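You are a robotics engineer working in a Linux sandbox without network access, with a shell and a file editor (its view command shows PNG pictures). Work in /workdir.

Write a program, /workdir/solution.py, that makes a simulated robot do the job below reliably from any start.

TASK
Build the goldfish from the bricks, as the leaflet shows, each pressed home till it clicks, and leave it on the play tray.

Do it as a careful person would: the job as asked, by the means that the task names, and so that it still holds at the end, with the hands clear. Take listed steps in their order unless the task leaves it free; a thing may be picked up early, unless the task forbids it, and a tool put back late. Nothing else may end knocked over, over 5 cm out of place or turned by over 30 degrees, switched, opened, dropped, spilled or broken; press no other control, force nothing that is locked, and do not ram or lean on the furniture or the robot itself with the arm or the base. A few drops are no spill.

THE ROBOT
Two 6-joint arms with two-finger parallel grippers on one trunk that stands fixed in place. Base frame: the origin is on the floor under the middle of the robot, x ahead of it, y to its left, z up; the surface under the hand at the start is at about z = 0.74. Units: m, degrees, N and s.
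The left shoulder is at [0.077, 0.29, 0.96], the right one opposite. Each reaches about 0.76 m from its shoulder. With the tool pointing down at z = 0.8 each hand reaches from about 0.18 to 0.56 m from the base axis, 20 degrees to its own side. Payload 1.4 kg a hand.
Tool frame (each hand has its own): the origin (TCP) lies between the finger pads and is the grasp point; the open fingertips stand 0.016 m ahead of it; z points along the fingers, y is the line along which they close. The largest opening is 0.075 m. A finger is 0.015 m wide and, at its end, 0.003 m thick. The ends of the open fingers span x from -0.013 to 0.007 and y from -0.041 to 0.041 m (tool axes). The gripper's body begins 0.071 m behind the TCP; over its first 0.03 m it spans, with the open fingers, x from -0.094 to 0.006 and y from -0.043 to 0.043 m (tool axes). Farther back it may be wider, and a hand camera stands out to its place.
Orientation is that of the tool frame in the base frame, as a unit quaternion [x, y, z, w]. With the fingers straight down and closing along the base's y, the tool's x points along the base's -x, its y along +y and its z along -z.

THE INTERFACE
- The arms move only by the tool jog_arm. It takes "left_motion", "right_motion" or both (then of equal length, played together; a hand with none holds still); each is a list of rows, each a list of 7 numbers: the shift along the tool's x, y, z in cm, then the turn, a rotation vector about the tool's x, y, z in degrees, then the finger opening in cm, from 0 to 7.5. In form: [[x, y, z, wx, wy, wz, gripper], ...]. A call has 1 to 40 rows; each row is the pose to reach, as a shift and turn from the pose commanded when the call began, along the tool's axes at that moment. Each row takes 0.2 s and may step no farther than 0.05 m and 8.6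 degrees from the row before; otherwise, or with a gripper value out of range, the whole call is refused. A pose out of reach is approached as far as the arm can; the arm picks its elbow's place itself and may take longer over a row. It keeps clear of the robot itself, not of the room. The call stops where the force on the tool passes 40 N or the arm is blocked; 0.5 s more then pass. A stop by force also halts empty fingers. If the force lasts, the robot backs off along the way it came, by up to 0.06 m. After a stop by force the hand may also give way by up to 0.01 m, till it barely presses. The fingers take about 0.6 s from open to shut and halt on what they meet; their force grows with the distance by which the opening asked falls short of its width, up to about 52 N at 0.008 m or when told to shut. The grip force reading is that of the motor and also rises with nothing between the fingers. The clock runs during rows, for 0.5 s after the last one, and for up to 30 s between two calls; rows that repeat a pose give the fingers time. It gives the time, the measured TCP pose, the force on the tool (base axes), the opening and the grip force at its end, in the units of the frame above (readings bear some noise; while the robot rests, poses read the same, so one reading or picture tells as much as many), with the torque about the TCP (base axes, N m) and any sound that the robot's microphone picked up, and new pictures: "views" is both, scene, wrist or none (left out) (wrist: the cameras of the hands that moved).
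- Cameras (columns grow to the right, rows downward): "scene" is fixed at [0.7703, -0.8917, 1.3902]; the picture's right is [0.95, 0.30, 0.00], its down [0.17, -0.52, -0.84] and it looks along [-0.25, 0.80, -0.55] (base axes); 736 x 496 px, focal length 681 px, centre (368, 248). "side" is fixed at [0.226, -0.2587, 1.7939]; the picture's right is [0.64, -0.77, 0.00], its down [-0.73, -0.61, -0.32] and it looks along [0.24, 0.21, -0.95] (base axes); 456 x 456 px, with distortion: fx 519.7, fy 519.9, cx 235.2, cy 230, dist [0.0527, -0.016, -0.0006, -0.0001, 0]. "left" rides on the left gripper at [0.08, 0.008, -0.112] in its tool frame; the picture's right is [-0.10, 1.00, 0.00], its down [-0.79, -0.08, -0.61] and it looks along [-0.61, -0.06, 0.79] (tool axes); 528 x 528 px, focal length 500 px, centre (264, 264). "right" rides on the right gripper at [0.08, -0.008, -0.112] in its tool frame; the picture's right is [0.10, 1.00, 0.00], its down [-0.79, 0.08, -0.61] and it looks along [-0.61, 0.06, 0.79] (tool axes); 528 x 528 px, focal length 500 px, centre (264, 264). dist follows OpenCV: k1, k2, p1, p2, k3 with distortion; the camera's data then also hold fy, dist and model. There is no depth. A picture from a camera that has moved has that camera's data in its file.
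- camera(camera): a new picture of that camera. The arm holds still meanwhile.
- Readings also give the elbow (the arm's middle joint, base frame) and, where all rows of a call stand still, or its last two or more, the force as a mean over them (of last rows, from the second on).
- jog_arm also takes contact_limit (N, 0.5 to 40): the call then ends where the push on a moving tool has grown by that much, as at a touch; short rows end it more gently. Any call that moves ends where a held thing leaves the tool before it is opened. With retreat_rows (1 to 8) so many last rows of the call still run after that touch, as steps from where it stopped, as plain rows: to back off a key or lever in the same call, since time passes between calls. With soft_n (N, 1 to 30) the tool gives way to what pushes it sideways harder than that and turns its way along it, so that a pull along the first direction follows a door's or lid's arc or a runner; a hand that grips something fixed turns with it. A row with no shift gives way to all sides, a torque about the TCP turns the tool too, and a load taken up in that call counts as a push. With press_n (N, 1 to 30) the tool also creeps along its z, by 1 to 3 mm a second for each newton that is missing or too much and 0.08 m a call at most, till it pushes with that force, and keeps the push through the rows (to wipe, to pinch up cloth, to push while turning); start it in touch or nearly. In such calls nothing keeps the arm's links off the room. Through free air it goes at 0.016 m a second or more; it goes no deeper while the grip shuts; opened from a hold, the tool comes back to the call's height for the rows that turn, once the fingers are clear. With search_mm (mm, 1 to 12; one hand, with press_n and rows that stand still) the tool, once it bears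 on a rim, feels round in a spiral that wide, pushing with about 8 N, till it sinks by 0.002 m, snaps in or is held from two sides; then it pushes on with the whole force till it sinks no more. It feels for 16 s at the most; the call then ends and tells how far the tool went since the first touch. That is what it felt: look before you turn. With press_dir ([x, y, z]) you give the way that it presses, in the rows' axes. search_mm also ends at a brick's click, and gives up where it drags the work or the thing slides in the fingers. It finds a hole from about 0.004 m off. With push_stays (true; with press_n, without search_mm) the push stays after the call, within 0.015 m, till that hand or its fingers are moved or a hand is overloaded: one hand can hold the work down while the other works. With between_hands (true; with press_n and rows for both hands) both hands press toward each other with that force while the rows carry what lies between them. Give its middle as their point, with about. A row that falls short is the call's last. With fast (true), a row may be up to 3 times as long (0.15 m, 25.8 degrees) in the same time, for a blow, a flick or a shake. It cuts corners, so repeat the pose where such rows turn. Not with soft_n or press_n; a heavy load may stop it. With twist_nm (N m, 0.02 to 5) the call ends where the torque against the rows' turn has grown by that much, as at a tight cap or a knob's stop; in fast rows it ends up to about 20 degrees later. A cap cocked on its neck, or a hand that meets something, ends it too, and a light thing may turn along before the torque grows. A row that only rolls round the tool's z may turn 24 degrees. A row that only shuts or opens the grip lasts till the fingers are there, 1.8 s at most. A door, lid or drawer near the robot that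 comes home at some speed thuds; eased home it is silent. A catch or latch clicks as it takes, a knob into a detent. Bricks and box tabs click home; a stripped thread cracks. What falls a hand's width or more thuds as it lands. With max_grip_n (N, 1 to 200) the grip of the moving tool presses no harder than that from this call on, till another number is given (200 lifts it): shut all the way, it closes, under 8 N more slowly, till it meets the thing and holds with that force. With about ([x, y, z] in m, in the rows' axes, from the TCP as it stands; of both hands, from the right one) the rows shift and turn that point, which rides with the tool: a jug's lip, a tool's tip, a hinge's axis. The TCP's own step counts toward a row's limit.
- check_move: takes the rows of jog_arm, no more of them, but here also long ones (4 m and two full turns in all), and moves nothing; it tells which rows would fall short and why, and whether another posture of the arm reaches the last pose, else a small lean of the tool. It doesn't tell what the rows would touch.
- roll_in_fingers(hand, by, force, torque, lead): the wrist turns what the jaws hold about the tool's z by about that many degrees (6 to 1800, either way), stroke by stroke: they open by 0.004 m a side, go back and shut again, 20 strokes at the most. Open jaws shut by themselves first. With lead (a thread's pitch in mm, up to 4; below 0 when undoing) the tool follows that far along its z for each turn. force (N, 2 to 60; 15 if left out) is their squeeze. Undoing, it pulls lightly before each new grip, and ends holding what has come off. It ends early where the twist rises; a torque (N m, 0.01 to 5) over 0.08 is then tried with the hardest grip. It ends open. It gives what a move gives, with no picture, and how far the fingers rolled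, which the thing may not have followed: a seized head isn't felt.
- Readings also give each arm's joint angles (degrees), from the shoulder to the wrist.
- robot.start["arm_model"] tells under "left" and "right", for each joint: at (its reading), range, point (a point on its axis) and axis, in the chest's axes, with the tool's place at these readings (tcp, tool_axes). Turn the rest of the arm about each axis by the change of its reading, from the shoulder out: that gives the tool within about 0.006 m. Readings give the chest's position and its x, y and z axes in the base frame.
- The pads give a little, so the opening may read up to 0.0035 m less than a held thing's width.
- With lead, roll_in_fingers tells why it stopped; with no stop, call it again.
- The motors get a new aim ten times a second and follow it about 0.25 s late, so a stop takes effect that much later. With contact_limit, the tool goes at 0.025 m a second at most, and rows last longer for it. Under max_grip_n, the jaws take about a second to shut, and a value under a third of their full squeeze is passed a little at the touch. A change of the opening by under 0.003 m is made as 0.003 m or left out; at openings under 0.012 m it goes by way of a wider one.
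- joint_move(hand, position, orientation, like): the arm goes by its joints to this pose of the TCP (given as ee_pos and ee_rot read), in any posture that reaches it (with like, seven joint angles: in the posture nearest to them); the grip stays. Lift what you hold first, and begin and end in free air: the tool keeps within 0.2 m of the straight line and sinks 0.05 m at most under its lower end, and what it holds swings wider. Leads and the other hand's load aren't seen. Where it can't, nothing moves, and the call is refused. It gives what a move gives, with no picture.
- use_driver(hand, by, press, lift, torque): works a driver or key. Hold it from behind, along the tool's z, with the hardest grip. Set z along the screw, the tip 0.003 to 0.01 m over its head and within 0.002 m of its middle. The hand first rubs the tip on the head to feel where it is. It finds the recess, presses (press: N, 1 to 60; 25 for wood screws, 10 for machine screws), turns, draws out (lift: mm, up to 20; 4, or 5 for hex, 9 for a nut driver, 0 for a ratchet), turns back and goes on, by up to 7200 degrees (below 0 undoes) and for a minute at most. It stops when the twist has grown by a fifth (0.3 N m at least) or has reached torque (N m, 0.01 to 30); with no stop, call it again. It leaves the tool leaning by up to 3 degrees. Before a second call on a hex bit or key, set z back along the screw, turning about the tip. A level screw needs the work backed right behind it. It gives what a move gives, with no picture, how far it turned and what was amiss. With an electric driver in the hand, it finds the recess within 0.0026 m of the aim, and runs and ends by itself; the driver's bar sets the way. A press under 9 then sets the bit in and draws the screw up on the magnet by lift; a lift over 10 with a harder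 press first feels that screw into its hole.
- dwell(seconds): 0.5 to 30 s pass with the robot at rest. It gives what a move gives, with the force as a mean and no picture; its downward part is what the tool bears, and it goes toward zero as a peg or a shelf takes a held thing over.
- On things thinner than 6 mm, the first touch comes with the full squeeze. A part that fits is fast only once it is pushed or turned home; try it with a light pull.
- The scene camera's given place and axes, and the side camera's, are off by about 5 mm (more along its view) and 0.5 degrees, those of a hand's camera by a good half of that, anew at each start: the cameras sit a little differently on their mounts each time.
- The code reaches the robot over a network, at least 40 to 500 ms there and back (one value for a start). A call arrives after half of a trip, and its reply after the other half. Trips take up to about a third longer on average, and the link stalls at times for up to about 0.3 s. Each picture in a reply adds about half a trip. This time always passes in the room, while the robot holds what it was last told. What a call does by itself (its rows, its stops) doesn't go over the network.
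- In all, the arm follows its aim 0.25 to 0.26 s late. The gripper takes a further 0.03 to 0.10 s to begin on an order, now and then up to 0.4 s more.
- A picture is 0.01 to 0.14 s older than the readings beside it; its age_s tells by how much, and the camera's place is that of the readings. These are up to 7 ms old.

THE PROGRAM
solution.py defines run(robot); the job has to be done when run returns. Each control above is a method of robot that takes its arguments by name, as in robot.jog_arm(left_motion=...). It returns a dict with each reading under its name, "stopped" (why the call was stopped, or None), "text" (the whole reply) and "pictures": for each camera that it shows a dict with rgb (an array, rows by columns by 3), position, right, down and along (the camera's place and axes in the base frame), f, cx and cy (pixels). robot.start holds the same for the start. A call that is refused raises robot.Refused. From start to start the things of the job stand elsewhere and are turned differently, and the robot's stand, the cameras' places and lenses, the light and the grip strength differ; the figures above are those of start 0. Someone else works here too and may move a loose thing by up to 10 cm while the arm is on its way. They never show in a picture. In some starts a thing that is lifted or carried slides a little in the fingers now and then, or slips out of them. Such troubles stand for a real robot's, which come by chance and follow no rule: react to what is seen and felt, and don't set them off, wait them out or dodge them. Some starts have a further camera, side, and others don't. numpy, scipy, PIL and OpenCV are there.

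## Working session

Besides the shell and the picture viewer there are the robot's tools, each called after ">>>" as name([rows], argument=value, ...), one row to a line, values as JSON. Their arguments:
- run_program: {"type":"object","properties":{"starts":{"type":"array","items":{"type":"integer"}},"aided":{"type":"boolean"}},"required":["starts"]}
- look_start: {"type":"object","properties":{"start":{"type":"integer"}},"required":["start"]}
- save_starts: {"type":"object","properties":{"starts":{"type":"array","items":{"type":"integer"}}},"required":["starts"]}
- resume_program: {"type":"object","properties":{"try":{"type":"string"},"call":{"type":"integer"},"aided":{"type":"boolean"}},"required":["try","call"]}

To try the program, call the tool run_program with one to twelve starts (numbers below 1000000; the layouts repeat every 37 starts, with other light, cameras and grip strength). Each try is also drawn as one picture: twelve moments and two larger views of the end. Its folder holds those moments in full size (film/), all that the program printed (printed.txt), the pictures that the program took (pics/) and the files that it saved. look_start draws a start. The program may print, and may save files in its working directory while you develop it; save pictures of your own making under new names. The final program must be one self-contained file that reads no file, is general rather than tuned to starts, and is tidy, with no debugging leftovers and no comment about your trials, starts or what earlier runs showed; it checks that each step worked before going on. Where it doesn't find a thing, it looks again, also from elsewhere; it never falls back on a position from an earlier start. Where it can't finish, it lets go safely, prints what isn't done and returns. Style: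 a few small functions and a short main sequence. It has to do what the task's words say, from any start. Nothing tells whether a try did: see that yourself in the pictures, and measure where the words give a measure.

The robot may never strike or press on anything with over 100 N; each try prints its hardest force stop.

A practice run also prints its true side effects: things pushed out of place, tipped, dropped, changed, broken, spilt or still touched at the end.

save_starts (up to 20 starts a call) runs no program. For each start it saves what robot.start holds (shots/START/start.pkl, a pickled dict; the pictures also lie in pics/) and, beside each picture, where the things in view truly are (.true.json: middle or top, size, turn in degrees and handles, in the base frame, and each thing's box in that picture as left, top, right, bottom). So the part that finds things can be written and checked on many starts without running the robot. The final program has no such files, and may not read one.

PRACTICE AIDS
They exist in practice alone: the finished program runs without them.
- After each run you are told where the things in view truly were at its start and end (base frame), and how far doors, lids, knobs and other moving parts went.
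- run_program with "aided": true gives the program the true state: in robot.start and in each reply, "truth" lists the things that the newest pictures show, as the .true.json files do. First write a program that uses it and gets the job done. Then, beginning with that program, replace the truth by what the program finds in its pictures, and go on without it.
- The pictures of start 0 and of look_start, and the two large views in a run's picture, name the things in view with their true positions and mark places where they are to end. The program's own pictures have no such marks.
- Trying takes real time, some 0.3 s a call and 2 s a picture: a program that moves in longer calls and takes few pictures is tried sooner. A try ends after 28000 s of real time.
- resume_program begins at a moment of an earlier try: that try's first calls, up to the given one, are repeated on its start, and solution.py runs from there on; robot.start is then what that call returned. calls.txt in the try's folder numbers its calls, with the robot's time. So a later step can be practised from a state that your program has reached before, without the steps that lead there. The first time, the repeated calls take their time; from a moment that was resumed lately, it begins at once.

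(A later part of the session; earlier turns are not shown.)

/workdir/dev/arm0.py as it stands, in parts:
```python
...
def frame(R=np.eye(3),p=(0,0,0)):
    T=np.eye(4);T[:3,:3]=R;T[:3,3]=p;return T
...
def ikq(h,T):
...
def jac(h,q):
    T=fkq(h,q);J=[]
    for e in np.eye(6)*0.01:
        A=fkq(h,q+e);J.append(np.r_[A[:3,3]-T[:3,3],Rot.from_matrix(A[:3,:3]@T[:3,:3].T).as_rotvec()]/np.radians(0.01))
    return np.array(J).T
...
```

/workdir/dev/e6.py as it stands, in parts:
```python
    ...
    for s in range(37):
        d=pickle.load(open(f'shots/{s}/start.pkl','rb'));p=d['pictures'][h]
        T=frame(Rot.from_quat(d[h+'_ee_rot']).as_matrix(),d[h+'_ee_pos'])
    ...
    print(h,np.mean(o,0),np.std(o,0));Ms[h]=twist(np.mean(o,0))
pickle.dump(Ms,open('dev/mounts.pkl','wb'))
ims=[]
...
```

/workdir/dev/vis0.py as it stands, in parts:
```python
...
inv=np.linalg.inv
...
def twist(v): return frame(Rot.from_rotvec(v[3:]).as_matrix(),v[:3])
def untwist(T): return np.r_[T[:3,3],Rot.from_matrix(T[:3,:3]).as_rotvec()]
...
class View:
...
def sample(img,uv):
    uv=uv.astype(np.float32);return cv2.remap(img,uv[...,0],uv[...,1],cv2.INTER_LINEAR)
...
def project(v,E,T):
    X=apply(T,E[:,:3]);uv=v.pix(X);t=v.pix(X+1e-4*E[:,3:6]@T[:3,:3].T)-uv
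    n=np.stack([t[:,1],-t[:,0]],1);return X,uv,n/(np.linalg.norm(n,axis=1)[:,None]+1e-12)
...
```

View /workdir/dev/v.png

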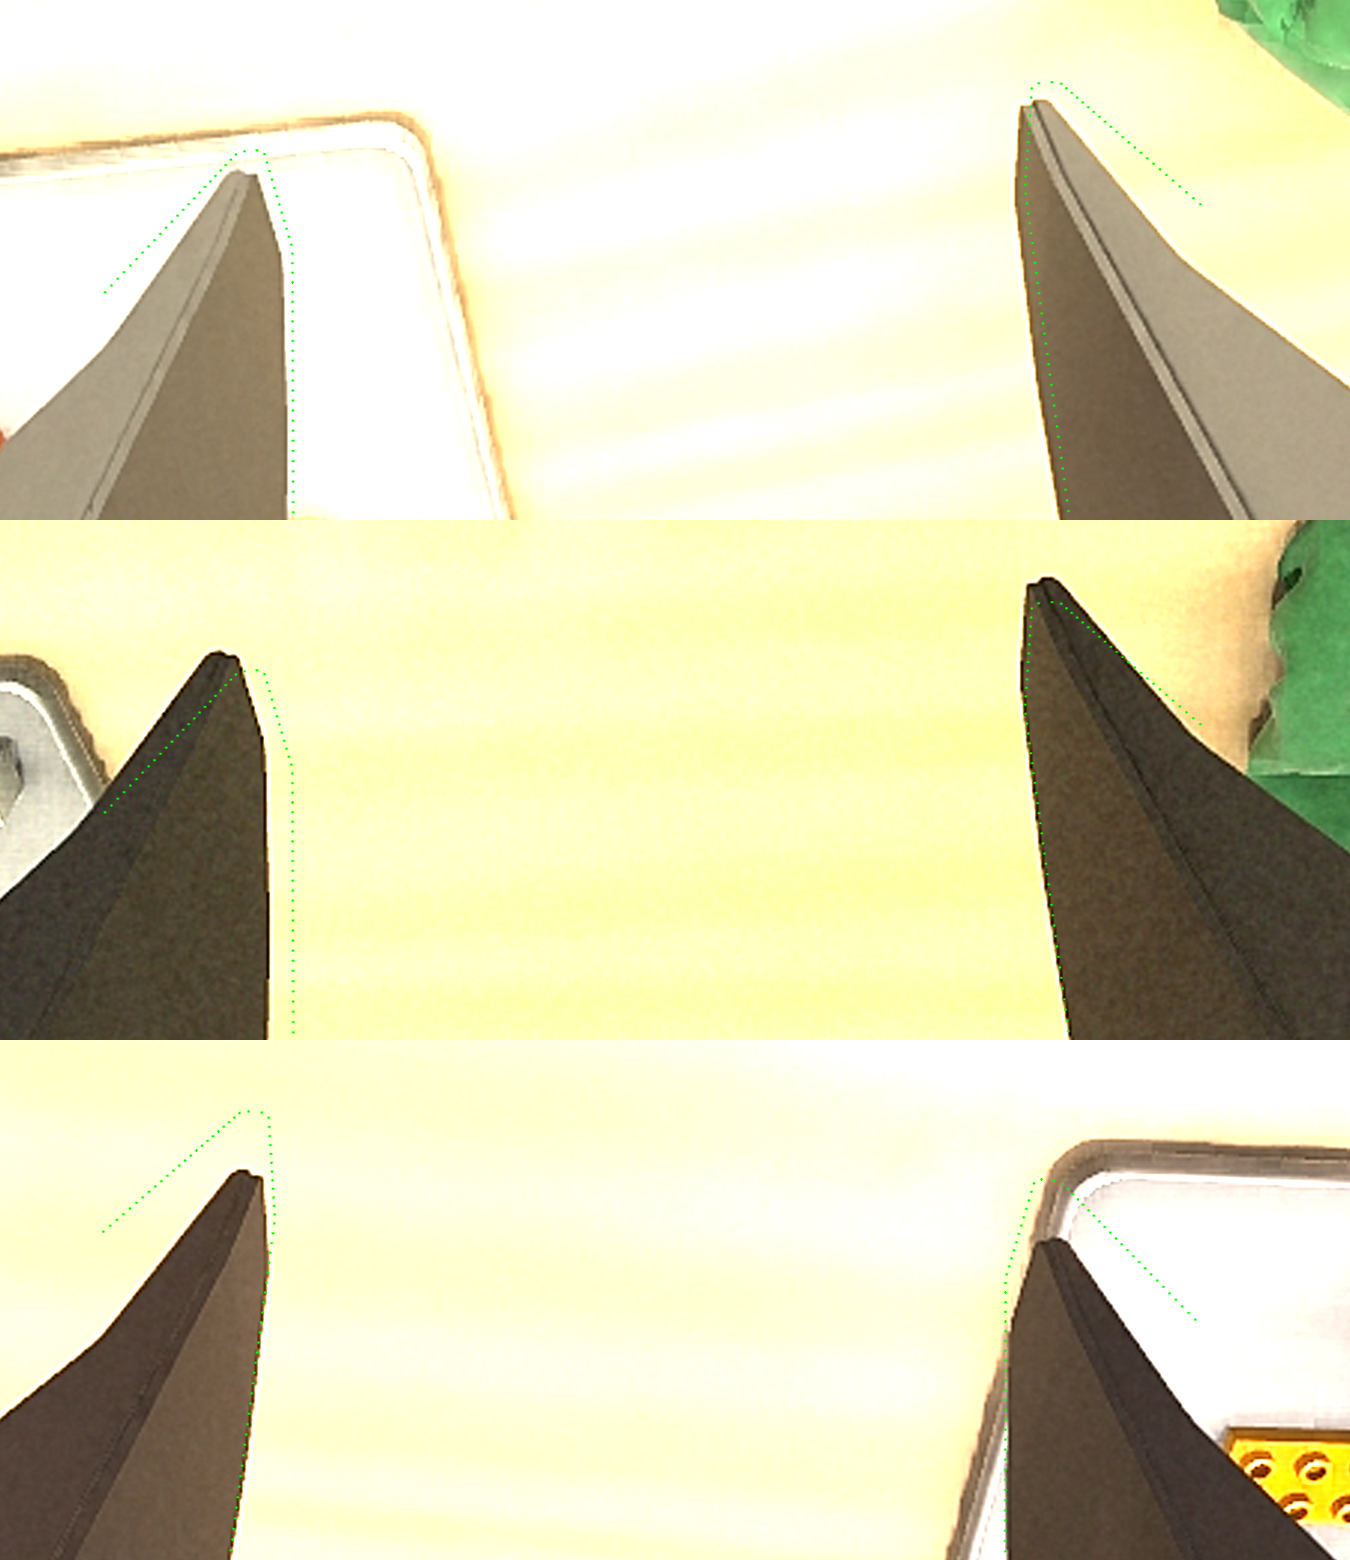

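```bash
cd /workdir; cat > dev/e7.py <<'E'
import sys,time; sys.path.insert(0,'dev')
from arm0 import *
from vis0 import *
np.set_printoptions(precision=2,suppress=True,linewidth=170)
Ms=pickle.load(open('dev/mounts.pkl','rb'))
V0=np.array([(-.028,.0003,-.010),(-.006,0,.016),(.0055,0,.016),(.0055,.0022,.016),(.006,.0085,-.009),(.006,.021,-.030)])
def edges(V,g=.075):
    E=[]
    for sg in(1,-1):
        U=V+[0,g/2,0];U[:,1]*=sg
        for (a,b),n in zip(zip(U,U[1:]),(25,12,5,25,20)):
            t=(np.arange(n)+.5)[:,None]/n
            E.append(np.hstack([a+t*(b-a),np.tile((b-a)/np.linalg.norm(b-a),(n,1))]))
    return np.vstack(E)
def meas(v,uv,n,sig,sgn):
    k=np.arange(-np.ceil(2.5*sig)-1,np.ceil(2.5*sig)+1.01,0.5)
    q=uv[:,None]+k[:,None]*n[:,None]
    m=(sample(v.ax,q)*n[:,:1]+sample(v.ay,q)*n[:,1:])*sgn[:,None]
    peak=(m[:,1:-1]>=m[:,:-2])&(m[:,1:-1]>m[:,2:]);st=m[:,1:-1].clip(0);st=st/(st+.1)
    sc=peak*st*np.exp(-.5*(k[1:-1]/sig)**2);j=sc.argmax(1);i=np.arange(len(j));a,b,c=m[i,j],m[i,j+1],m[i,j+2]
    return k[j+1]+0.25*np.clip((a-c)/(a-2*b+c-1e-9),-1,1),sc[i,j]
D=[]
E=edges(V0);sgn=np.sign(E[:,1])
for s in range(37):
    d=pickle.load(open(f'shots/{s}/start.pkl','rb'))
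    for h in ('left','right'):
        v=View(d['pictures'][h]);L=cv2.GaussianBlur(np.sqrt(v.rgb.astype(np.float32).mean(2))/5,(0,0),.9);v.ax,v.ay=cv2.Sobel(L,-1,1,0,scale=1/8),cv2.Sobel(L,-1,0,1,scale=1/8);v.gx=v.gy=None
        T=inv(Ms[h]);best=(-9,)
        for sc in (.96,.98,1,1.02,1.04):
            A=T.copy();A[2,3]*=sc
            X,uv,n=project(v,E,A);r=30;S=0
            for (x,y),nn,g in zip(np.round(uv).astype(int),n,sgn):
                if x<r or x>527-r: continue
                m=(v.ax[y-r:y+r+1,x-r:x+r+1]*nn[0]+v.ay[y-r:y+r+1,x-r:x+r+1]*nn[1])*g;S=S+m/(abs(m)+.1)
            y,x=np.unravel_index(S.argmax(),S.shape)
            if S[y,x]>best[0]: A[:2,3]+=np.array([x-r,y-r])*A[2,3]/v.f;best=(S[y,x],A)
        D.append([v,h,untwist(Ms[h]@best[1]),s])
V=V0.copy()
for it,sig in enumerate((5,4,3,3,2,2,2,1.5,1.5,1,1,1)):
    N=len(D);H=np.zeros((6*N+18,)*2);b=np.zeros(6*N+18);ws=[]
    for i,(v,h,x,s) in enumerate(D):
        f=lambda x,V:project(v,edges(V),inv(Ms[h])@twist(x))
        X,uv,n=f(x,V);d,w=meas(v,uv,n,sig,sgn);ws.append((w.mean(),np.sqrt(np.average(d*d,weights=w))))
        J=[((f(x+e,V)[1]-uv)*n).sum(1)/1e-5 for e in np.eye(6)*1e-5]+[((f(x,V+e.reshape(6,3))[1]-uv)*n).sum(1)/1e-5 for e in np.eye(18)*1e-5]
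        J=np.array(J).T;ix=np.r_[6*i:6*i+6,6*N:6*N+18]
        H[np.ix_(ix,ix)]+=(J.T*w)@J;b[ix]+=(J.T*w)@d
        W=1/np.array([.003]*3+[.006]*3)**2;H[ix[:6],ix[:6]]+=W;b[ix[:6]]-=W*x
    W=1/np.array([[.003,.001,.0001],[.002,.0001,.0001],[.002,.0001,.0001],[.002,.002,.0001],[.0005,.005,.01],[.0005,.01,.0001]]).ravel()**2
    ix=np.arange(6*N,6*N+18);H[ix,ix]+=W;b[ix]-=W*(V-V0).ravel()
    st=np.linalg.solve(H,b);V+=st[-18:].reshape(6,3)
    for i in range(N): D[i][2]=D[i][2]+st[6*i:6*i+6]
print(V*1000,np.mean(ws,0),np.min(ws,0),np.max(ws,0))
for h in ('left','right'):
    x=np.array([d[2] for d in D if d[1]==h]);x[:,:3]*=1000;x[:,3:]*=57.3;print(h,x.mean(0),x.std(0),abs(x).max(0))
print([ (d[1],d[2][:3]*1000,d[2][3:]*57.3) for d in D if d[3]==29])
E
python3 dev/e7.py
```

```text
[[-28.46   0.52 -10.  ]
 [ -6.63   0.1   15.85]
 [  4.77   0.09  16.02]
 [  5.5    2.63  16.05]
 [  5.66   7.45 -11.36]
 [  6.18  14.67 -30.  ]] [0.73 0.25] [0.59 0.21] [0.79 0.32]
left [ 0.26 -0.46 -0.23 -0.02 -0.02  0.06] [2.28 1.61 2.88 0.16 0.13 0.12] [4.33 5.24 6.43 0.38 0.32 0.26]
right [-0.5  -0.79 -1.57  0.    0.02 -0.05] [2.83 1.83 2.78 0.14 0.16 0.13] [5.91 5.13 8.35 0.35 0.43 0.3 ]
[('left', array([ 0.72, -1.07, -3.81]), array([-0.14, -0.21,  0.16])), ('right', array([ 0.81, -3.2 , -1.34]), array([ 0.02,  0.26, -0.06]))]
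```

```bash
cd /workdir; cat > dev/e8.py <<'E'
import sys; sys.path.insert(0,'dev')
from arm0 import *
np.set_printoptions(precision=2,suppress=True,linewidth=170)
L=pickle.load(open('runs/008_start29/log.pkl','rb'))
D=[];Tq=[]
for tag_,h,cmd,r in L:
    T=frame(Rot.from_quat(r[h+'_ee_rot']).as_matrix(),r[h+'_ee_pos']);q=ikq(h,T)
    F=r.get(h+'_mean force',r[h+'_ft_force'])
    D.append(np.radians(q-ikq(h,cmd)));Tq.append(jac(h,q).T@np.r_[F,r[h+'_moment']])
    if tag_=='press': print(np.degrees(D[-1]),Tq[-1])
D=np.array(D);Tq=np.array(Tq)
for j in range(6):
    k=np.polyfit(D[:,j],Tq[:,j],1);print(j,k,np.std(Tq[:,j]-np.polyval(k,D[:,j])))
print(L[-2][3].keys())
E
python3 dev/e8.py
```

```text
[-0.05 -1.22  0.54  0.07 -0.   -0.17] [ 0.01 -0.55 -0.28  0.03 -0.04 -0.02]
[-0.03 -1.16  0.36  0.08  0.01 -0.14] [ 0.03 -0.64 -0.43 -0.09  0.01 -0.05]
[-0.08 -0.81 -0.5   0.7  -0.01 -0.12] [-0.04 -0.53 -0.31 -0.04 -0.02 -0.01]
[-0.06 -1.1  -0.42  0.68  0.02 -0.17] [-0.11 -0.97 -0.15  0.43 -0.08  0.05]
[-0.11 -1.88 -0.61  1.55  0.04 -0.21] [ 0.3  -3.01 -1.66 -0.15  0.01 -0.02]
[-0.15 -2.59 -0.97  2.61  0.03 -0.08] [-0.   -3.53 -1.8  -0.01 -0.06 -0.03]
[-0.13 -3.41 -1.06  3.52  0.03 -0.07] [-0.22 -3.71 -1.28  0.71 -0.11  0.04]
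[-0.06 -4.13 -1.38  4.55  0.02  0.01] [-0.08 -6.87 -3.44  0.02 -0.1  -0.03]
[-0.06 -5.   -1.42  5.45  0.02  0.01] [-0.13 -6.75 -2.83  0.69 -0.13  0.04]
[-0.06 -5.89 -1.41  6.34  0.01  0.16] [ 0.04 -7.15 -2.2   1.66 -0.08  0.19]
[-0.09 -6.79 -1.4   7.21  0.01  0.13] [ 0.18 -8.21 -2.68  1.75 -0.04  0.21]
[ 0.03 -7.35 -1.99  8.56 -0.17  0.64] [ 0.07 -8.82 -2.41  2.45 -0.11  0.32]
[ 0.04 -7.72 -2.62  9.64 -0.53  0.78] [ 0.51 -9.92 -3.15  2.31 -0.11  0.33]
[ 0.07 -8.79 -2.24 10.29 -0.76  0.81] [  0.49 -10.93  -3.42   2.58  -0.19   0.35]
0 [22.56  0.04] 0.23912732755130867
1 [70.13  0.2 ] 0.7749393553766596
2 [64.52 -0.09] 0.7387929709755804
3 [10.85  0.12] 0.5638042178072756
4 [ 8.1 -0. ] 0.09832895105326106
5 [14.9   0.02] 0.08078009816516131
dict_keys(['stopped', 'text', 'clock', 'left_ee_pos', 'left_ee_rot', 'left_ft_force', 'left_mean force', 'left_moment', 'left_grip_width', 'left_grip_force', 'left_joint angles', 'left_elbow', 'right_ee_pos', 'right_ee_rot', 'right_ft_force', 'right_mean force', 'right_moment', 'right_grip_width', 'right_grip_force', 'right_joint angles', 'right_elbow', "right joints allow a turn about the tool's z of", 'chest position', 'chest axes', 'pictures'])
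```

```bash
cd /workdir
mkdir -p src; cat > src/a_geom.py <<'E'
"""Builds the brick goldfish on the blue base plate with two soft arms and their hand cameras."""
import cv2
import numpy as np
from numpy.linalg import inv, norm
from scipy.spatial.transform import Rotation

# ---------------------------------------------------------------- frames

UP = np.array([0.0, 0.0, 1.0])


def frame(rot=np.eye(3), pos=(0, 0, 0)):
    pose = np.eye(4)
    pose[:3, :3], pose[:3, 3] = rot, pos
    return pose


def turn(axes, degrees):
    return Rotation.from_euler(axes, degrees, degrees=True).as_matrix()


def flat(x, y, z, yaw=0.0):
    return frame(turn('z', yaw), (x, y, z))


def twist(step):
    return frame(Rotation.from_rotvec(step[3:]).as_matrix(), step[:3])


def untwist(pose):
    return np.r_[pose[:3, 3], Rotation.from_matrix(pose[:3, :3]).as_rotvec()]


def apply(pose, points):
    return points @ pose[:3, :3].T + pose[:3, 3]


def raised(pose, height):
    return flat(0, 0, height) @ pose


def yaw_of(pose):
    return np.degrees(np.arctan2(pose[1, 0], pose[0, 0]))


def lean_of(pose):
    return np.degrees(np.arccos(np.clip(pose[2, 2], -1, 1)))


def wrap(angle, period=360.0):
    return (angle + period / 2) % period - period / 2


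def segment(a, b, step=0.002):
    """Points on a straight edge, each with the edge's direction."""
    a, b = np.array(a, float), np.array(b, float)
    count = max(int(norm(b - a) / step), 1)
    along = (np.arange(count)[:, None] + 0.5) / count
    return np.hstack([a + along * (b - a), np.tile((b - a) / norm(b - a), (count, 1))])


def circle(x, y, z, radius, count):
    a = (np.arange(count) + 0.5) * 2 * np.pi / count
    return np.stack([x + radius * np.cos(a), y + radius * np.sin(a), z + 0 * a,
                     -np.sin(a), np.cos(a), 0 * a], 1)


# ---------------------------------------------------------------- bricks

PITCH, PLATE, SEAM = 0.016, 0.0064, 0.00025
STUD_HEIGHT, STUD_RADIUS, STUD_BORE = 0.004, 0.00468, 0.00288
TRAY_TOP = 0.744


class Shape:
    """A kind of brick. Origin: the middle of its underside; a slope runs down toward +x."""

    def __init__(self, colour, length, width, plates, form='box'):
        self.colour, self.length, self.width, self.form = colour, length, width, form
        self.name = f"{colour} {width}x{length} " + {'box': '', 'round': 'round ', 'slope': 'sloped '}[form] \
            + ('plate' if plates == 1 else 'brick')
        a, b, h = length * PITCH / 2 - SEAM, width * PITCH / 2 - SEAM, plates * PLATE
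        self.half, self.height = np.array([a, b]), h
        self.period = 360.0 if form == 'slope' else 90.0 if length == width else 180.0
        self.studs = np.array([((i - (length - 1) / 2) * PITCH, (j - (width - 1) / 2) * PITCH)
                               for i in range(1 if form == 'slope' else length) for j in range(width)])
        self.cylinders = np.array([(x, y, STUD_RADIUS, h, h + STUD_HEIGHT) for x, y in self.studs]
                                  + [(0, 0, a, 0, h)] * (form == 'round'))
        edges, planes = [], []
        if form == 'round':
            edges += [circle(0, 0, z, a, 24 * length) for z in (0, h)]
            self.corners = np.vstack(edges)[::3, :3]
        else:
            front = [(a, PLATE), (PITCH - SEAM - a, h)] if form == 'slope' else [(a, h)]
            profile = [(-a, 0), (a, 0), *front, (-a, h)]
            planes += [(0, 1, 0, b), (0, -1, 0, b)]
            for (x0, z0), (x1, z1) in zip(profile, profile[1:] + profile[:1]):
                edges += [segment((x0, y, z0), (x1, y, z1)) for y in (-b, b)]
                edges.append(segment((x0, -b, z0), (x0, b, z0)))
                normal = np.array([z1 - z0, 0, x0 - x1]) / np.hypot(z1 - z0, x0 - x1)
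                planes.append((*normal, normal @ (x0, 0, z0)))
            self.corners = np.array([(x, y, z) for x, z in profile for y in (-b, b)])
        for x, y in self.studs:
            edges += [circle(x, y, h + STUD_HEIGHT, STUD_RADIUS, 16), circle(x, y, h, STUD_RADIUS, 16),
                      circle(x, y, h + STUD_HEIGHT, STUD_BORE, 16)]
        self.edges, self.planes = np.vstack(edges), np.array(planes)

    def outline(self, eye):
        """The fixed edges, and the flanks of the round parts as they show from `eye`."""
        x, y, radius, low, high = self.cylinders.T
        bearing = np.arctan2(eye[1] - y, eye[0] - x)
        spread = np.arccos(np.minimum(radius / np.hypot(eye[0] - x, eye[1] - y), 1))
        edges = [self.edges]
        for a in (bearing - spread, bearing + spread):
            for share in (np.arange(8) + 0.5) / 8:
                keep = (high - low > 0.005) | (int(share * 8) % 4 == 2)
                edges.append(np.stack([x + radius * np.cos(a), y + radius * np.sin(a),
                                       low + share * (high - low), 0 * a, 0 * a, 1 + 0 * a], 1)[keep])
        return np.vstack(edges)

    def hides(self, points, eye, grow):
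        """Which of the points this brick, grown by `grow`, covers as seen from `eye`."""
        ray, (x, y, radius, low, high) = eye - points + 1e-9, self.cylinders.T
        dx, dy = points[:, :1] - x, points[:, 1:2] - y
        a, b = ray[:, :1] ** 2 + ray[:, 1:2] ** 2, dx * ray[:, :1] + dy * ray[:, 1:2]
        root = np.sqrt(np.maximum(b * b - a * (dx * dx + dy * dy - (radius + grow) ** 2), 0))
        below, above = (low - grow - points[:, 2:]) / ray[:, 2:], (high + grow - points[:, 2:]) / ray[:, 2:]
        enter = np.maximum((-b - root) / a, np.minimum(below, above)).clip(0)
        leave = np.minimum((-b + root) / a, np.maximum(below, above)).clip(None, 1)
        hidden = (enter < leave).any(1)
        if len(self.planes):
            rate = ray @ self.planes[:, :3].T
            cross = (self.planes[:, 3] + grow - points @ self.planes[:, :3].T) / rate
            hidden |= np.where(rate < 0, cross, 0).max(1).clip(0) < np.where(rate > 0, cross, 1).min(1).clip(None, 1)
        return hidden


BASE = Shape('blue', 10, 6, 1)
ORANGE_SLOPE = Shape('orange', 2, 2, 3, 'slope')
EYE = Shape('black', 1, 1, 3, 'round')


def seat(column, level, yaw=0.0, row=3.0):
    """A place on the base plate: the brick's middle in studs from the corner, its underside in plates."""
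    return flat((column - 5) * PITCH, (row - 3) * PITCH, (level + 1) * PLATE, yaw)


LEAFLET = [
    (Shape('green', 2, 2, 3, 'round'), seat(2, 0)),
    (Shape('light blue', 3, 2, 3), seat(5.5, 0)),
    (Shape('green', 2, 2, 1, 'round'), seat(2, 3)),
    (Shape('white', 4, 2, 1), seat(5, 3)),
    (Shape('orange', 4, 2, 3), seat(3, 4)),
    (Shape('orange', 3, 2, 3), seat(6.5, 4)),
    (Shape('yellow', 4, 2, 1), seat(5, 7, 90)),
    (Shape('orange', 4, 2, 1), seat(2, 7)),
    (Shape('orange', 3, 2, 1), seat(7.5, 7)),
    (ORANGE_SLOPE, seat(3, 8, 180)),
    (Shape('orange', 2, 2, 3), seat(5, 8)),
    (Shape('red', 2, 2, 3, 'slope'), seat(1, 8)),
    (Shape('white', 2, 1, 3), seat(6.5, 8, 90)),
    (EYE, seat(7.5, 8, row=2.5)),
    (EYE, seat(7.5, 8, row=3.5)),
    (Shape('red', 3, 2, 3, 'slope'), seat(4.5, 11, 180)),
    (ORANGE_SLOPE, seat(7, 11)),
]


E
cat > src/b_vision.py <<'E'
# ---------------------------------------------------------------- fitting outlines to pictures

# A finger's rim in tool axes, y counted outward from its inner face: up the flared side, over the tip, down its back.
FINGER = np.array([(-28.5, 0.5, -10), (-6.6, 0.1, 15.9), (4.8, 0.1, 16), (5.5, 2.6, 16),
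                   (5.7, 7.45, -11.4), (6.2, 14.7, -30)]) / 1000
FINGER_ROOT = np.array([(6.5, 30, -56), (-67, 30, -56), (-67, 0, -56), (6.5, 0, -56)]) / 1000
GRIPPER_ROW = 400


def finger(points, opening, side):
    return (points + (0, opening / 2, 0)) * (1, side, 1)


def camera_pose(picture):
    axes = np.stack([picture['right'], picture['down'], picture['along']], 1)
    return frame(Rotation.from_matrix(axes).as_matrix(), picture['position'])


def sample(image, pixels):
    pixels = pixels.astype(np.float32)
    return cv2.remap(image, pixels[..., 0], pixels[..., 1], cv2.INTER_LINEAR)


class View:
    """A picture with its camera's pose, its colour gradients and the part of it that isn't covered."""

    def __init__(self, picture, pose=None):
        self.rgb, self.focal = np.ascontiguousarray(picture['rgb']), picture['f']
        self.centre = np.array([picture['cx'], picture['cy']]) - 0.5
        self.pose = camera_pose(picture) if pose is None else pose
        light = cv2.GaussianBlur(np.log(self.rgb.astype(np.float32) + 20), (0, 0), 0.9)
        self.gx, self.gy = cv2.Sobel(light, -1, 1, 0, scale=1 / 8), cv2.Sobel(light, -1, 0, 1, scale=1 / 8)
        self.free = np.zeros(self.rgb.shape[:2], np.uint8)
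        self.free[4:-4, 4:-4] = 1
        self.slants = None

    def pixels(self, points):
        """Where points given in the camera's axes show."""
        return points[..., :2] / np.maximum(points[..., 2:], 0.01) * self.focal + self.centre

    def show(self, points):
        return self.pixels(apply(inv(self.pose), points))

    def cover_hand(self, mount, opening):
        self.free[GRIPPER_ROW:] = 0
        for side in (1, -1):
            for piece in (FINGER[:5], np.r_[FINGER[[0, 4, 5]], FINGER_ROOT]):
                corners = self.pixels(apply(inv(mount), finger(piece, opening, side)))
                hull = cv2.convexHull(np.round(corners).astype(np.int32))
                cv2.fillConvexPoly(self.free, hull, 0)
                cv2.polylines(self.free, [hull], True, 0, 7)

    def edge_maps(self):
        """For eight directions, how clearly an edge facing that way runs through each pixel."""
        if self.slants is None:
            maps = []
            for angle in np.arange(8, dtype=np.float32) * np.float32(np.pi / 8):
                c, s = np.cos(angle), np.sin(angle)
                clear = (norm(self.gx * c + self.gy * s, axis=2) - norm(self.gx * s - self.gy * c, axis=2)).clip(0)
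                maps.append(np.where(self.free, cv2.GaussianBlur(clear / (clear + 0.03), (0, 0), 1.2), 0.1))
            self.slants = np.array(maps, np.float32)
        return self.slants


def visible_edges(view, parts, pose, others=()):
    """Edge points of the parts, in the axes of `pose`, that neither they nor the others hide."""
    eye, edges = apply(inv(pose), view.pose[:3, 3]), []
    for shape, place in parts:
        own = shape.outline(apply(inv(place), eye))
        edges.append(np.hstack([apply(place, own[:, :3]), own[:, 3:] @ place[:3, :3].T]))
    edges = np.vstack(edges)
    edges = edges[sample(view.free, view.show(apply(pose, edges[:, :3]))[None])[0] > 0]
    screens = [(shape, inv(place), -0.0002) for shape, place in parts]
    for shape, into, grow in screens + [(shape, inv(place) @ pose, 0.001) for shape, place in others]:
        edges = edges[~shape.hides(apply(into, edges[:, :3]), apply(into, eye), grow)]
    return edges


def project(view, edges, pose):
    into = inv(view.pose) @ pose
    points = apply(into, edges[:, :3])
    pixels = view.pixels(points)
    along = view.pixels(points + 1e-4 * edges[:, 3:] @ into[:3, :3].T) - pixels
    return points, pixels, along[:, ::-1] * (1, -1) / (norm(along, axis=1)[:, None] + 1e-12)


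def nearest_edges(view, pixels, normals, spread):
    """How far along each normal the picture has a like edge, and how well that one agrees."""
    offsets = np.arange(-np.ceil(2.5 * spread) - 1, np.ceil(2.5 * spread) + 1.01, 0.5)
    spots = pixels[:, None] + offsets[:, None] * normals[:, None]
    gx, gy = sample(view.gx, spots), sample(view.gy, spots)
    nx, ny = normals.astype(np.float32).T[:, :, None, None]
    across, along = norm(gx * nx + gy * ny, axis=2), norm(gx * ny - gy * nx, axis=2)
    clear = (across - along).clip(0)[:, 1:-1]
    peak = (across[:, 1:-1] >= across[:, :-2]) & (across[:, 1:-1] > across[:, 2:])
    merit = peak * clear / (clear + 0.05) * np.exp(-0.5 * (offsets[1:-1] / spread) ** 2)
    rows, best = np.arange(len(pixels)), merit.argmax(1)
    a, b, c = (across[rows, best + k] for k in range(3))
    return offsets[best + 1] + 0.25 * np.clip((a - c) / (a - 2 * b + c - 1e-9), -1, 1), merit[rows, best]


def snap(view, edges_at, pose, doubt, prior=None, spreads=(3, 3, 2, 2, 1.5, 1.5, 1, 1, 1, 1)):
    """Pulls a pose onto the picture's edges. `doubt`: how far it may be from the prior (m, rad; own axes)."""
    prior, stiffness = pose if prior is None else prior, np.diag(np.asarray(doubt, float) ** -2)
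    for count, spread in enumerate(spreads):
        if count % 4 == 0:
            edges = edges_at(pose)
        if len(edges) < 20:
            return pose, 0.0
        points, pixels, normals = project(view, edges, pose)
        shift, weight = nearest_edges(view, pixels, normals, spread)
        pull = np.c_[normals, -(normals * points[:, :2]).sum(1) / points[:, 2]] * view.focal / points[:, 2:]
        pull = pull @ view.pose[:3, :3].T @ pose[:3, :3]
        rates = np.c_[pull, np.cross(edges[:, :3], pull)]
        pose = pose @ twist(np.linalg.solve((rates.T * weight) @ rates + stiffness,
                                            (rates.T * weight) @ shift - stiffness @ untwist(inv(prior) @ pose)))
    return pose, float(weight.mean())


def slide(view, edges, pose, reach):
    """The pose shifted across the picture by up to `reach` pixels to where its edges agree best."""
    if len(edges) < 20:
        return pose, 0.0
    points, pixels, normals = project(view, edges[::len(edges) // 700 + 1], pose)
    maps = np.pad(view.edge_maps(), ((0, 0), (reach, reach), (reach, reach)), constant_values=0.1)
    slants = np.round(np.arctan2(normals[:, 1], normals[:, 0]) / np.pi * 8).astype(int) % 8
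    size, total = 2 * reach + 1, 0
    for (x, y), slant in zip(np.round(pixels).astype(int).clip(0, np.array(view.free.shape[::-1]) - 1), slants):
        total = total + maps[slant, y:y + size, x:x + size]
    y, x = np.unravel_index(total.argmax(), total.shape)
    shift = view.pose[:3, :2] @ (x - reach, y - reach) * points[:, 2].mean() / view.focal
    return frame(pos=shift) @ pose, float(total[y, x]) / len(pixels)


def fit(view, parts, pose, doubt, others=(), reach=0, yaws=(0,), depths=(1,)):
    """The pose of a group of bricks near the given one, and how well the picture agrees (0 to 1)."""
    def edges_at(place):
        return visible_edges(view, parts, place, others)

    start = pose
    if reach:
        eye = view.pose[:3, 3]
        guesses = [frame(pos=(pose[:3, 3] - eye) * (depth - 1)) @ pose @ flat(0, 0, 0, yaw)
                   for yaw in yaws for depth in depths]
        start = max((slide(view, edges_at(guess), guess, reach) for guess in guesses), key=lambda hit: hit[1])[0]
    return snap(view, edges_at, start, doubt, prior=pose)


def alone(shape):
    return [(shape, np.eye(4))]


def calibrate(view, tool, opening):
    """The camera's true place on the hand, from where the fingers show in its picture."""
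    rims = [finger(FINGER, opening, side) for side in (1, -1)]
    edges = np.vstack([segment(a, b, 0.001) for rim in rims for a, b in zip(rim, rim[1:])])
    guesses = [frame(pos=view.pose[:3, 2] * depth) @ tool for depth in np.arange(-3, 4) * 0.003]
    start = max((slide(view, edges, guess, 30) for guess in guesses), key=lambda hit: hit[1])[0]
    seen, merit = snap(view, lambda _: edges, start, [0.003] * 3 + [0.004] * 3, prior=tool)
    return inv(seen) @ view.pose, merit


E
cat > src/c_arm.py <<'E'
# ---------------------------------------------------------------- the arms

ROOT = {'left': np.array([0.06, 0.3, 0.96]), 'right': np.array([0.06, -0.3, 0.96])}
UPPER_ARM, FOREARM, WRIST, HAND, FINGER_SET, SHOULDER_SET, ELBOW_SET = 0.264, 0.2522, 0.0741, 0.1662, 0.044, 0.02, 13.76
# Joints, in degrees: bearing, shoulder, elbow, wrist pitch, wrist side, roll.
LOWEST, HIGHEST = np.array([-140, -60, 30, -84, -80, -112]), np.array([140, 106, 165, 84, 80, 112])
STIFFNESS = np.array([80, 75, 75, 10, 10, 10])
LAG = np.array([0.28, 0.65, 0.5, 0.45, 0.6, 0.35])
FINGERTIP = 0.016


def forward(hand, joints):
    bearing, shoulder, elbow, pitch, side, roll = np.radians(joints)
    out = np.array([np.cos(bearing), np.sin(bearing), 0])

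    def link(angle):
        return np.sin(angle) * out + np.cos(angle) * UP

    total = shoulder + elbow + pitch
    z = np.cos(side) * link(total) + np.sin(side) * np.array([-out[1], out[0], 0])
    x = np.cos(roll) * link(total + np.pi / 2) + np.sin(roll) * np.cross(z, link(total + np.pi / 2))
    wrist = ROOT[hand] + SHOULDER_SET * out + UPPER_ARM * link(shoulder) \
        + FOREARM * link(shoulder + elbow - np.radians(ELBOW_SET)) + WRIST * link(total)
    return frame(np.stack([x, np.cross(z, x), z], 1), wrist + HAND * z + FINGER_SET * x)


def inverse(hand, pose):
    """Joints for a tool pose; beyond reach, those of the stretched arm."""
    x, z = pose[:3, 0], pose[:3, 2]
    wrist = pose[:3, 3] - FINGER_SET * x - HAND * z - ROOT[hand]
    bearing = np.arctan2(wrist[1], wrist[0])
    out = np.array([np.cos(bearing), np.sin(bearing), 0])
    down = np.array([z @ out, z[2]]) / np.hypot(z @ out, z[2])
    span = np.array([wrist @ out - SHOULDER_SET, wrist[2]]) - WRIST * down
    length = np.clip(norm(span), 0.05, UPPER_ARM + FOREARM - 1e-6)
    elbow = np.arccos((length ** 2 - UPPER_ARM ** 2 - FOREARM ** 2) / (2 * UPPER_ARM * FOREARM)) + np.radians(ELBOW_SET)
    shoulder = np.arctan2(*span) - np.arccos((UPPER_ARM ** 2 + length ** 2 - FOREARM ** 2) / (2 * UPPER_ARM * length))
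    unrolled = down[1] * out - down[0] * UP
    return np.degrees([bearing, shoulder, elbow, np.arctan2(*down) % (2 * np.pi) - shoulder - elbow,
                       np.arcsin(z[1] * out[0] - z[0] * out[1]), np.arctan2(x @ np.cross(z, unrolled), x @ unrolled)])


def leeway(hand, pose):
    """Degrees to the nearest joint limit; negative where the pose is out of reach."""
    joints = inverse(hand, pose)
    return min((joints - LOWEST).min(), (HIGHEST - joints).min())


def jacobian(hand, joints):
    here, columns = forward(hand, joints), []
    for step in np.eye(6) * 0.01:
        there = forward(hand, joints + step)
        columns.append(np.r_[there[:3, 3] - here[:3, 3], untwist(there @ inv(here))[3:]] / np.radians(0.01))
    return np.array(columns).T


def pointing(yaw, tilt):
    """Fingers down, the camera looking toward `yaw`, then tilted so that they point that way too."""
    return turn('ZY', [yaw, -tilt]) @ np.diag([-1.0, 1.0, -1.0])


class Arm:
    """One arm. Its poses are the readings, turned by the error that its camera has shown against the level tray."""

    def __init__(self, robot, hand):
        self.robot, self.hand, self.reply = robot, hand, robot.start
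        self.error, self.opening, self.heard = np.eye(3), 0.075, ''
        self.command = self.reading()
        view = View(robot.start['pictures'][hand])
        self.mount, self.mount_merit = calibrate(view, self.reading(), self.width())

    def value(self, name):
        return self.reply[f'{self.hand}_{name}']

    def width(self):
        return self.value('grip_width')

    def reading(self):
        return frame(Rotation.from_quat(self.value('ee_rot')).as_matrix(), self.value('ee_pos'))

    def joints(self):
        return inverse(self.hand, self.reading())

    def correction(self, pose):
        swing = turn('z', inverse(self.hand, pose)[0])
        return swing @ self.error @ swing.T

    def tool(self):
        pose = self.reading()
        return frame(self.correction(pose) @ pose[:3, :3], pose[:3, 3])

    def joints_for(self, pose):
        return inverse(self.hand, frame(self.correction(pose).T @ pose[:3, :3], pose[:3, 3]))

    def level(self, pose, share=1.0):
        """Learns from something that lies level but was seen at `pose`; returns where it is then."""
        before, swing = self.tool(), turn('z', self.joints()[0])
        fix = Rotation.from_rotvec(share * swing.T @ np.cross(pose[:3, 2], UP)).as_matrix()
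        self.error = fix @ self.error
        return self.tool() @ inv(before) @ pose

    def play(self, path, opening=None, look=False, **options):
        """Commands the joint positions one after another, in as many rows and calls as they need."""
        self.opening = self.opening if opening is None else opening
        poses, last = [], inverse(self.hand, self.command)
        for joints in path:
            step = untwist(inv(forward(self.hand, last)) @ forward(self.hand, joints))
            count = int(max(norm(step[:3]) / 0.03, norm(step[3:]) / 0.1, np.abs(joints - last).max() / 6)) + 1
            poses += [forward(self.hand, last + (joints - last) * k / count) for k in range(1, count + 1)]
            last = joints
        for first in range(0, len(poses), 40):
            batch = poses[first:first + 40]
            steps = [untwist(inv(self.command) @ pose) for pose in batch]
            rows = [[*(step[:3] * 100), *np.degrees(step[3:]), self.opening * 100] for step in steps]
            if look and first + 40 >= len(poses):
                options['views'] = 'wrist'
            self.reply = self.robot.jog_arm(**{f'{self.hand}_motion': rows}, **options)
            self.command = batch[-1]
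            if self.reply['stopped']:
                break

    def view(self):
        if self.hand not in self.reply.get('pictures', {}):
            self.reply = {**self.reply, 'pictures': self.robot.camera(camera=self.hand)['pictures']}
        view = View(self.reply['pictures'][self.hand], self.tool() @ self.mount)
        view.cover_hand(self.mount, self.width())
        return view

    def move(self, *poses, opening=None, look=False):
        """Goes through the poses and leads each joint's friction so that it comes to rest on the last."""
        path = [self.joints_for(pose) for pose in poses]
        travel = path[-1] - (path[-2] if len(path) > 1 else self.joints())
        path[-1] = path[-1] + LAG * np.clip(travel / 0.3, -1, 1)
        self.play(path + path[-1:], opening, look)

    def settle(self, pose, within=0.0007, height=0.0015, tries=6):
        """Nudges the sticking joints until the readings are at the pose."""
        goal = self.joints_for(pose)
        for _ in range(tries):
            miss = pose[:3, 3] - self.tool()[:3, 3]
            joints = self.joints()
            if norm(miss[:2]) < within and abs(miss[2]) < height and np.abs(goal - joints)[3:].max() < 1.0:
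                return True
            want, lead = goal - joints, inverse(self.hand, self.command) - joints
            push = np.sign(want) * np.maximum(np.sign(want) * lead, 0.7 * LAG)
            target = joints + want + np.where(np.abs(want) > 0.06, push, lead - want)
            self.play([target, target])
        return False

    def pushing(self, joints, force, point):
        """The command under which the arm, held at these joints, pushes with `force` at `point`."""
        lever = point - forward(self.hand, joints)[:3, 3]
        torques = jacobian(self.hand, joints).T @ np.r_[force, np.cross(lever, force)]
        return joints + np.degrees(torques / STIFFNESS)


E
cat > dev/tap.py <<'E'
import pickle, time
class Tap:
    """dev only: records every call"""
    def __init__(s, robot):
        s._r, s.start, s.Refused, s.log = robot, robot.start, robot.Refused, [('start', {}, robot.start)]
    def __getattr__(s, name):
        def call(**kw):
            r = getattr(s._r, name)(**kw); s.log.append((name, kw, r)); return r
        return call
    def save(s):
        pickle.dump(s.log, open('log.pkl', 'wb'))
np.set_printoptions(precision=2, suppress=True, linewidth=170)
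def mm(T): 
    e = untwist(T); return np.r_[e[:3] * 1000, np.degrees(e[3:])]
def extra(r): return [l for l in r['text'].split('\n') if not l.startswith(('left_', 'right_', 'chest', 'clock', 'left joints', 'right joints'))], r['stopped']
E
cat > dev/x3.py <<'E'
def pick(a, shape, guess, yaw, tilt, depth, opening):
    grip = frame(pointing(yaw, tilt))
    grip[:3, 3] = np.array([0, 0, depth + 0.005 * abs(np.sin(np.radians(tilt)))]) - grip[:3, 2] * FINGERTIP
    pose = guess
    a.move(raised(pose @ grip, 0.07), raised(pose @ grip, 0.035), opening=opening, look=True)
    pose, m = fit(a.view(), alone(shape), pose, [.01, .01, .005, .02, .02, .1], reach=50, yaws=(-4, 0, 4), depths=(.97, 1, 1.03))
    print('seen', mm(pose), m)
    pose = flat(*pose[:3, 3], yaw_of(pose))
    a.move(raised(pose @ grip, 0.012)); a.settle(raised(pose @ grip, 0.012), 0.001)
    pose, m = fit(a.view(), alone(shape), pose, [.005, .005, .005, .02, .02, .1], reach=15)
    print('seen', mm(pose), m)
    pose = flat(*pose[:3, 3], yaw_of(pose))
    a.move(pose @ grip); ok = a.settle(pose @ grip, 0.001, 0.001)
    q = inverse(a.hand, a.command)
    a.play([q] * 5, opening=0.0, look=True)
    print('closed', ok, a.width(), a.value('grip_force'), extra(a.reply))
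    pose, m = fit(a.view(), alone(shape), pose, [.003] * 3 + [.03] * 3, reach=12)
    held = inv(a.tool()) @ pose
    print('held', mm(grip @ held), m)
    a.move(raised(a.tool(), 0.06), look=True)
    pose, m = fit(a.view(), alone(shape), a.tool() @ held, [.003] * 3 + [.03] * 3, reach=12)
    held = inv(a.tool()) @ pose
    print('held', mm(grip @ held), m)
    return held
def observe(a, shape, held, parts, base, wide=False):
    v = a.view()
    brick, m1 = fit(v, alone(shape), a.tool() @ held, [.002] * 3 + [.03] * 3, reach=8)
    base, m2 = fit(v, parts, base, [.01] * 3 + [.1] * 3, [(shape, brick)], reach=35 if wide else 12, yaws=(-2, 0, 2) if wide else (0,))
    return inv(a.tool()) @ brick, base, (round(m1, 2), round(m2, 2))
def attempt(a, shape, held, parts, base, place, offset, forces):
    goal = place @ flat(offset[0], offset[1], 0, offset[2])
    a.move(raised(base @ goal, 0.03) @ inv(held), raised(base @ goal, 0.008) @ inv(held))
    for k in range(5):
        n = len(a.robot.log)
        ok = a.settle(raised(base @ goal, 0.007) @ inv(held), 0.0005)
        n = len(a.robot.log) - n
        held, base, m = observe(a, shape, held, parts, base)
        e = mm(inv(base @ goal) @ a.tool() @ held); print('  hover', ok, n, e, m)
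        if norm(e[:2]) < 0.6: break
    q0 = a.joints()
    tool = base @ goal @ inv(held)
    q = a.joints_for(tool); travel = q - q0
    for F in forces:
        qq = a.pushing(q, -F * UP, (base @ goal)[:3, 3]) + LAG * np.clip(travel / .3, -1, 1)
        last = inverse(a.hand, a.command)
        a.play([last + (qq - last) * k / 5 for k in (1, 2, 3, 4, 5, 5, 5)], look=True)
        old = base
        held2, base, m = observe(a, shape, held, parts, base)
        e = mm(inv(base @ place) @ a.tool() @ held2)
        print('  F', F, e, m, 'slip', mm(inv(held) @ held2), 'base', mm(inv(old) @ base)[[0, 1, 5]], a.value('mean force'), extra(a.reply), len(a.robot.log) - 1)
        held = held2
        if 'click' in a.reply['text']: break
    done = e[2] < 0.6
    q = a.joints(); a.play([q, q])
    if done:
        a.play([q] * 4, opening=min(a.width() + 0.012, 0.075))
    a.move(raised(a.tool(), 0.04))
    return done, held, base
def run(robot):
    robot = Tap(robot)
    try:
        t = time.time()
        a = Arm(robot, 'right'); print(mm(a.mount), a.mount_merit)
        base = flat(0.458, 0.015, TRAY_TOP, 88); parts = alone(BASE)
        a.move(frame(pointing(90, 10), (0.45, 0.0, 0.84)), look=True)
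        base, m = fit(a.view(), parts, base, [.01] * 3 + [.1] * 3, reach=50, yaws=(-3, 0, 3), depths=(.97, 1, 1.03))
        base = a.level(base); print('base', mm(base), m)
        jobs = [(LEAFLET[5][0], flat(.538, -.198, TRAY_TOP, 90), seat(5.5, 0), 0.008, [(0, 3, 0), (0, 2, 0), (0, 1, 0), (0, 0, 0)]),
                (LEAFLET[10][0], flat(.417, -.187, TRAY_TOP, 84), seat(2, 0), 0.008, [(3, 0, 0), (2, 0, 0), (1, 0, 0), (0, 0, 0)]),
                (LEAFLET[6][0], flat(.475, -.206, TRAY_TOP, 87), seat(5, 3), 0.0012, [(0, 0, 5), (0, 0, 3), (0, 0, 0), (0, 0, 0)]),
                (LEAFLET[2][0], flat(.481, -.127, TRAY_TOP, 89), seat(2, 3), 0.0012, [(1.5, 1.5, 0), (1, 1, 0), (0, 0, 0)])]
        for shape, guess, place, depth, offsets in jobs:
            print(shape.name)
            held = pick(a, shape, guess, 0, 10, depth, 0.05)
            a.move(raised(base @ place, 0.05) @ inv(held), look=True)
            held, base, m = observe(a, shape, held, parts, base, True); base = a.level(base); print('base', mm(base), m)
            for o in offsets:
                print(' offset', o)
                done, held, base = attempt(a, shape, held, parts, base, place, (o[0] / 1000, o[1] / 1000, o[2]), (2, 6, 12, 20, 28))
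                if done: parts.append((shape, place)); break
            else: break
        print('real time', time.time() - t)
    finally:
        robot.save()
E
cat src/a_geom.py src/b_vision.py src/c_arm.py dev/tap.py dev/x3.py > solution.py
python3 - <<'E'
import pickle,sys,time
sys.path.insert(0,'/workdir')
from solution import *
class R: pass
t=time.time();o=[]
for s in range(0,37,1):
    r=R();r.start=pickle.load(open(f'/workdir/shots/{s}/start.pkl','rb'))
    for h in ('left','right'):
        a=Arm(r,h);o.append(a.mount_merit)
        if s==29: print(mm(inv(a.reading())@camera_pose(r.start['pictures'][h])@inv(a.mount)))
print(np.sort(o),time.time()-t)
E
```

```text
[ 1.   -1.22 -3.69 -0.2  -0.08  0.17]
[ 0.79 -3.5  -1.73  0.04  0.26 -0.04]
[0.76 0.78 0.78 0.79 0.79 0.8  0.8  0.81 0.81 0.81 0.82 0.82 0.82 0.82 0.82 0.83 0.83 0.83 0.83 0.83 0.83 0.84 0.84 0.84 0.84 0.84 0.84 0.85 0.85 0.85 0.85 0.85 0.85
 0.85 0.86 0.86 0.86 0.86 0.86 0.86 0.86 0.87 0.87 0.87 0.87 0.87 0.87 0.87 0.87 0.88 0.88 0.88 0.88 0.88 0.88 0.88 0.88 0.88 0.88 0.88 0.88 0.89 0.89 0.89 0.89 0.89
 0.89 0.89 0.89 0.89 0.89 0.89 0.89 0.89] 15.37073826789856
```

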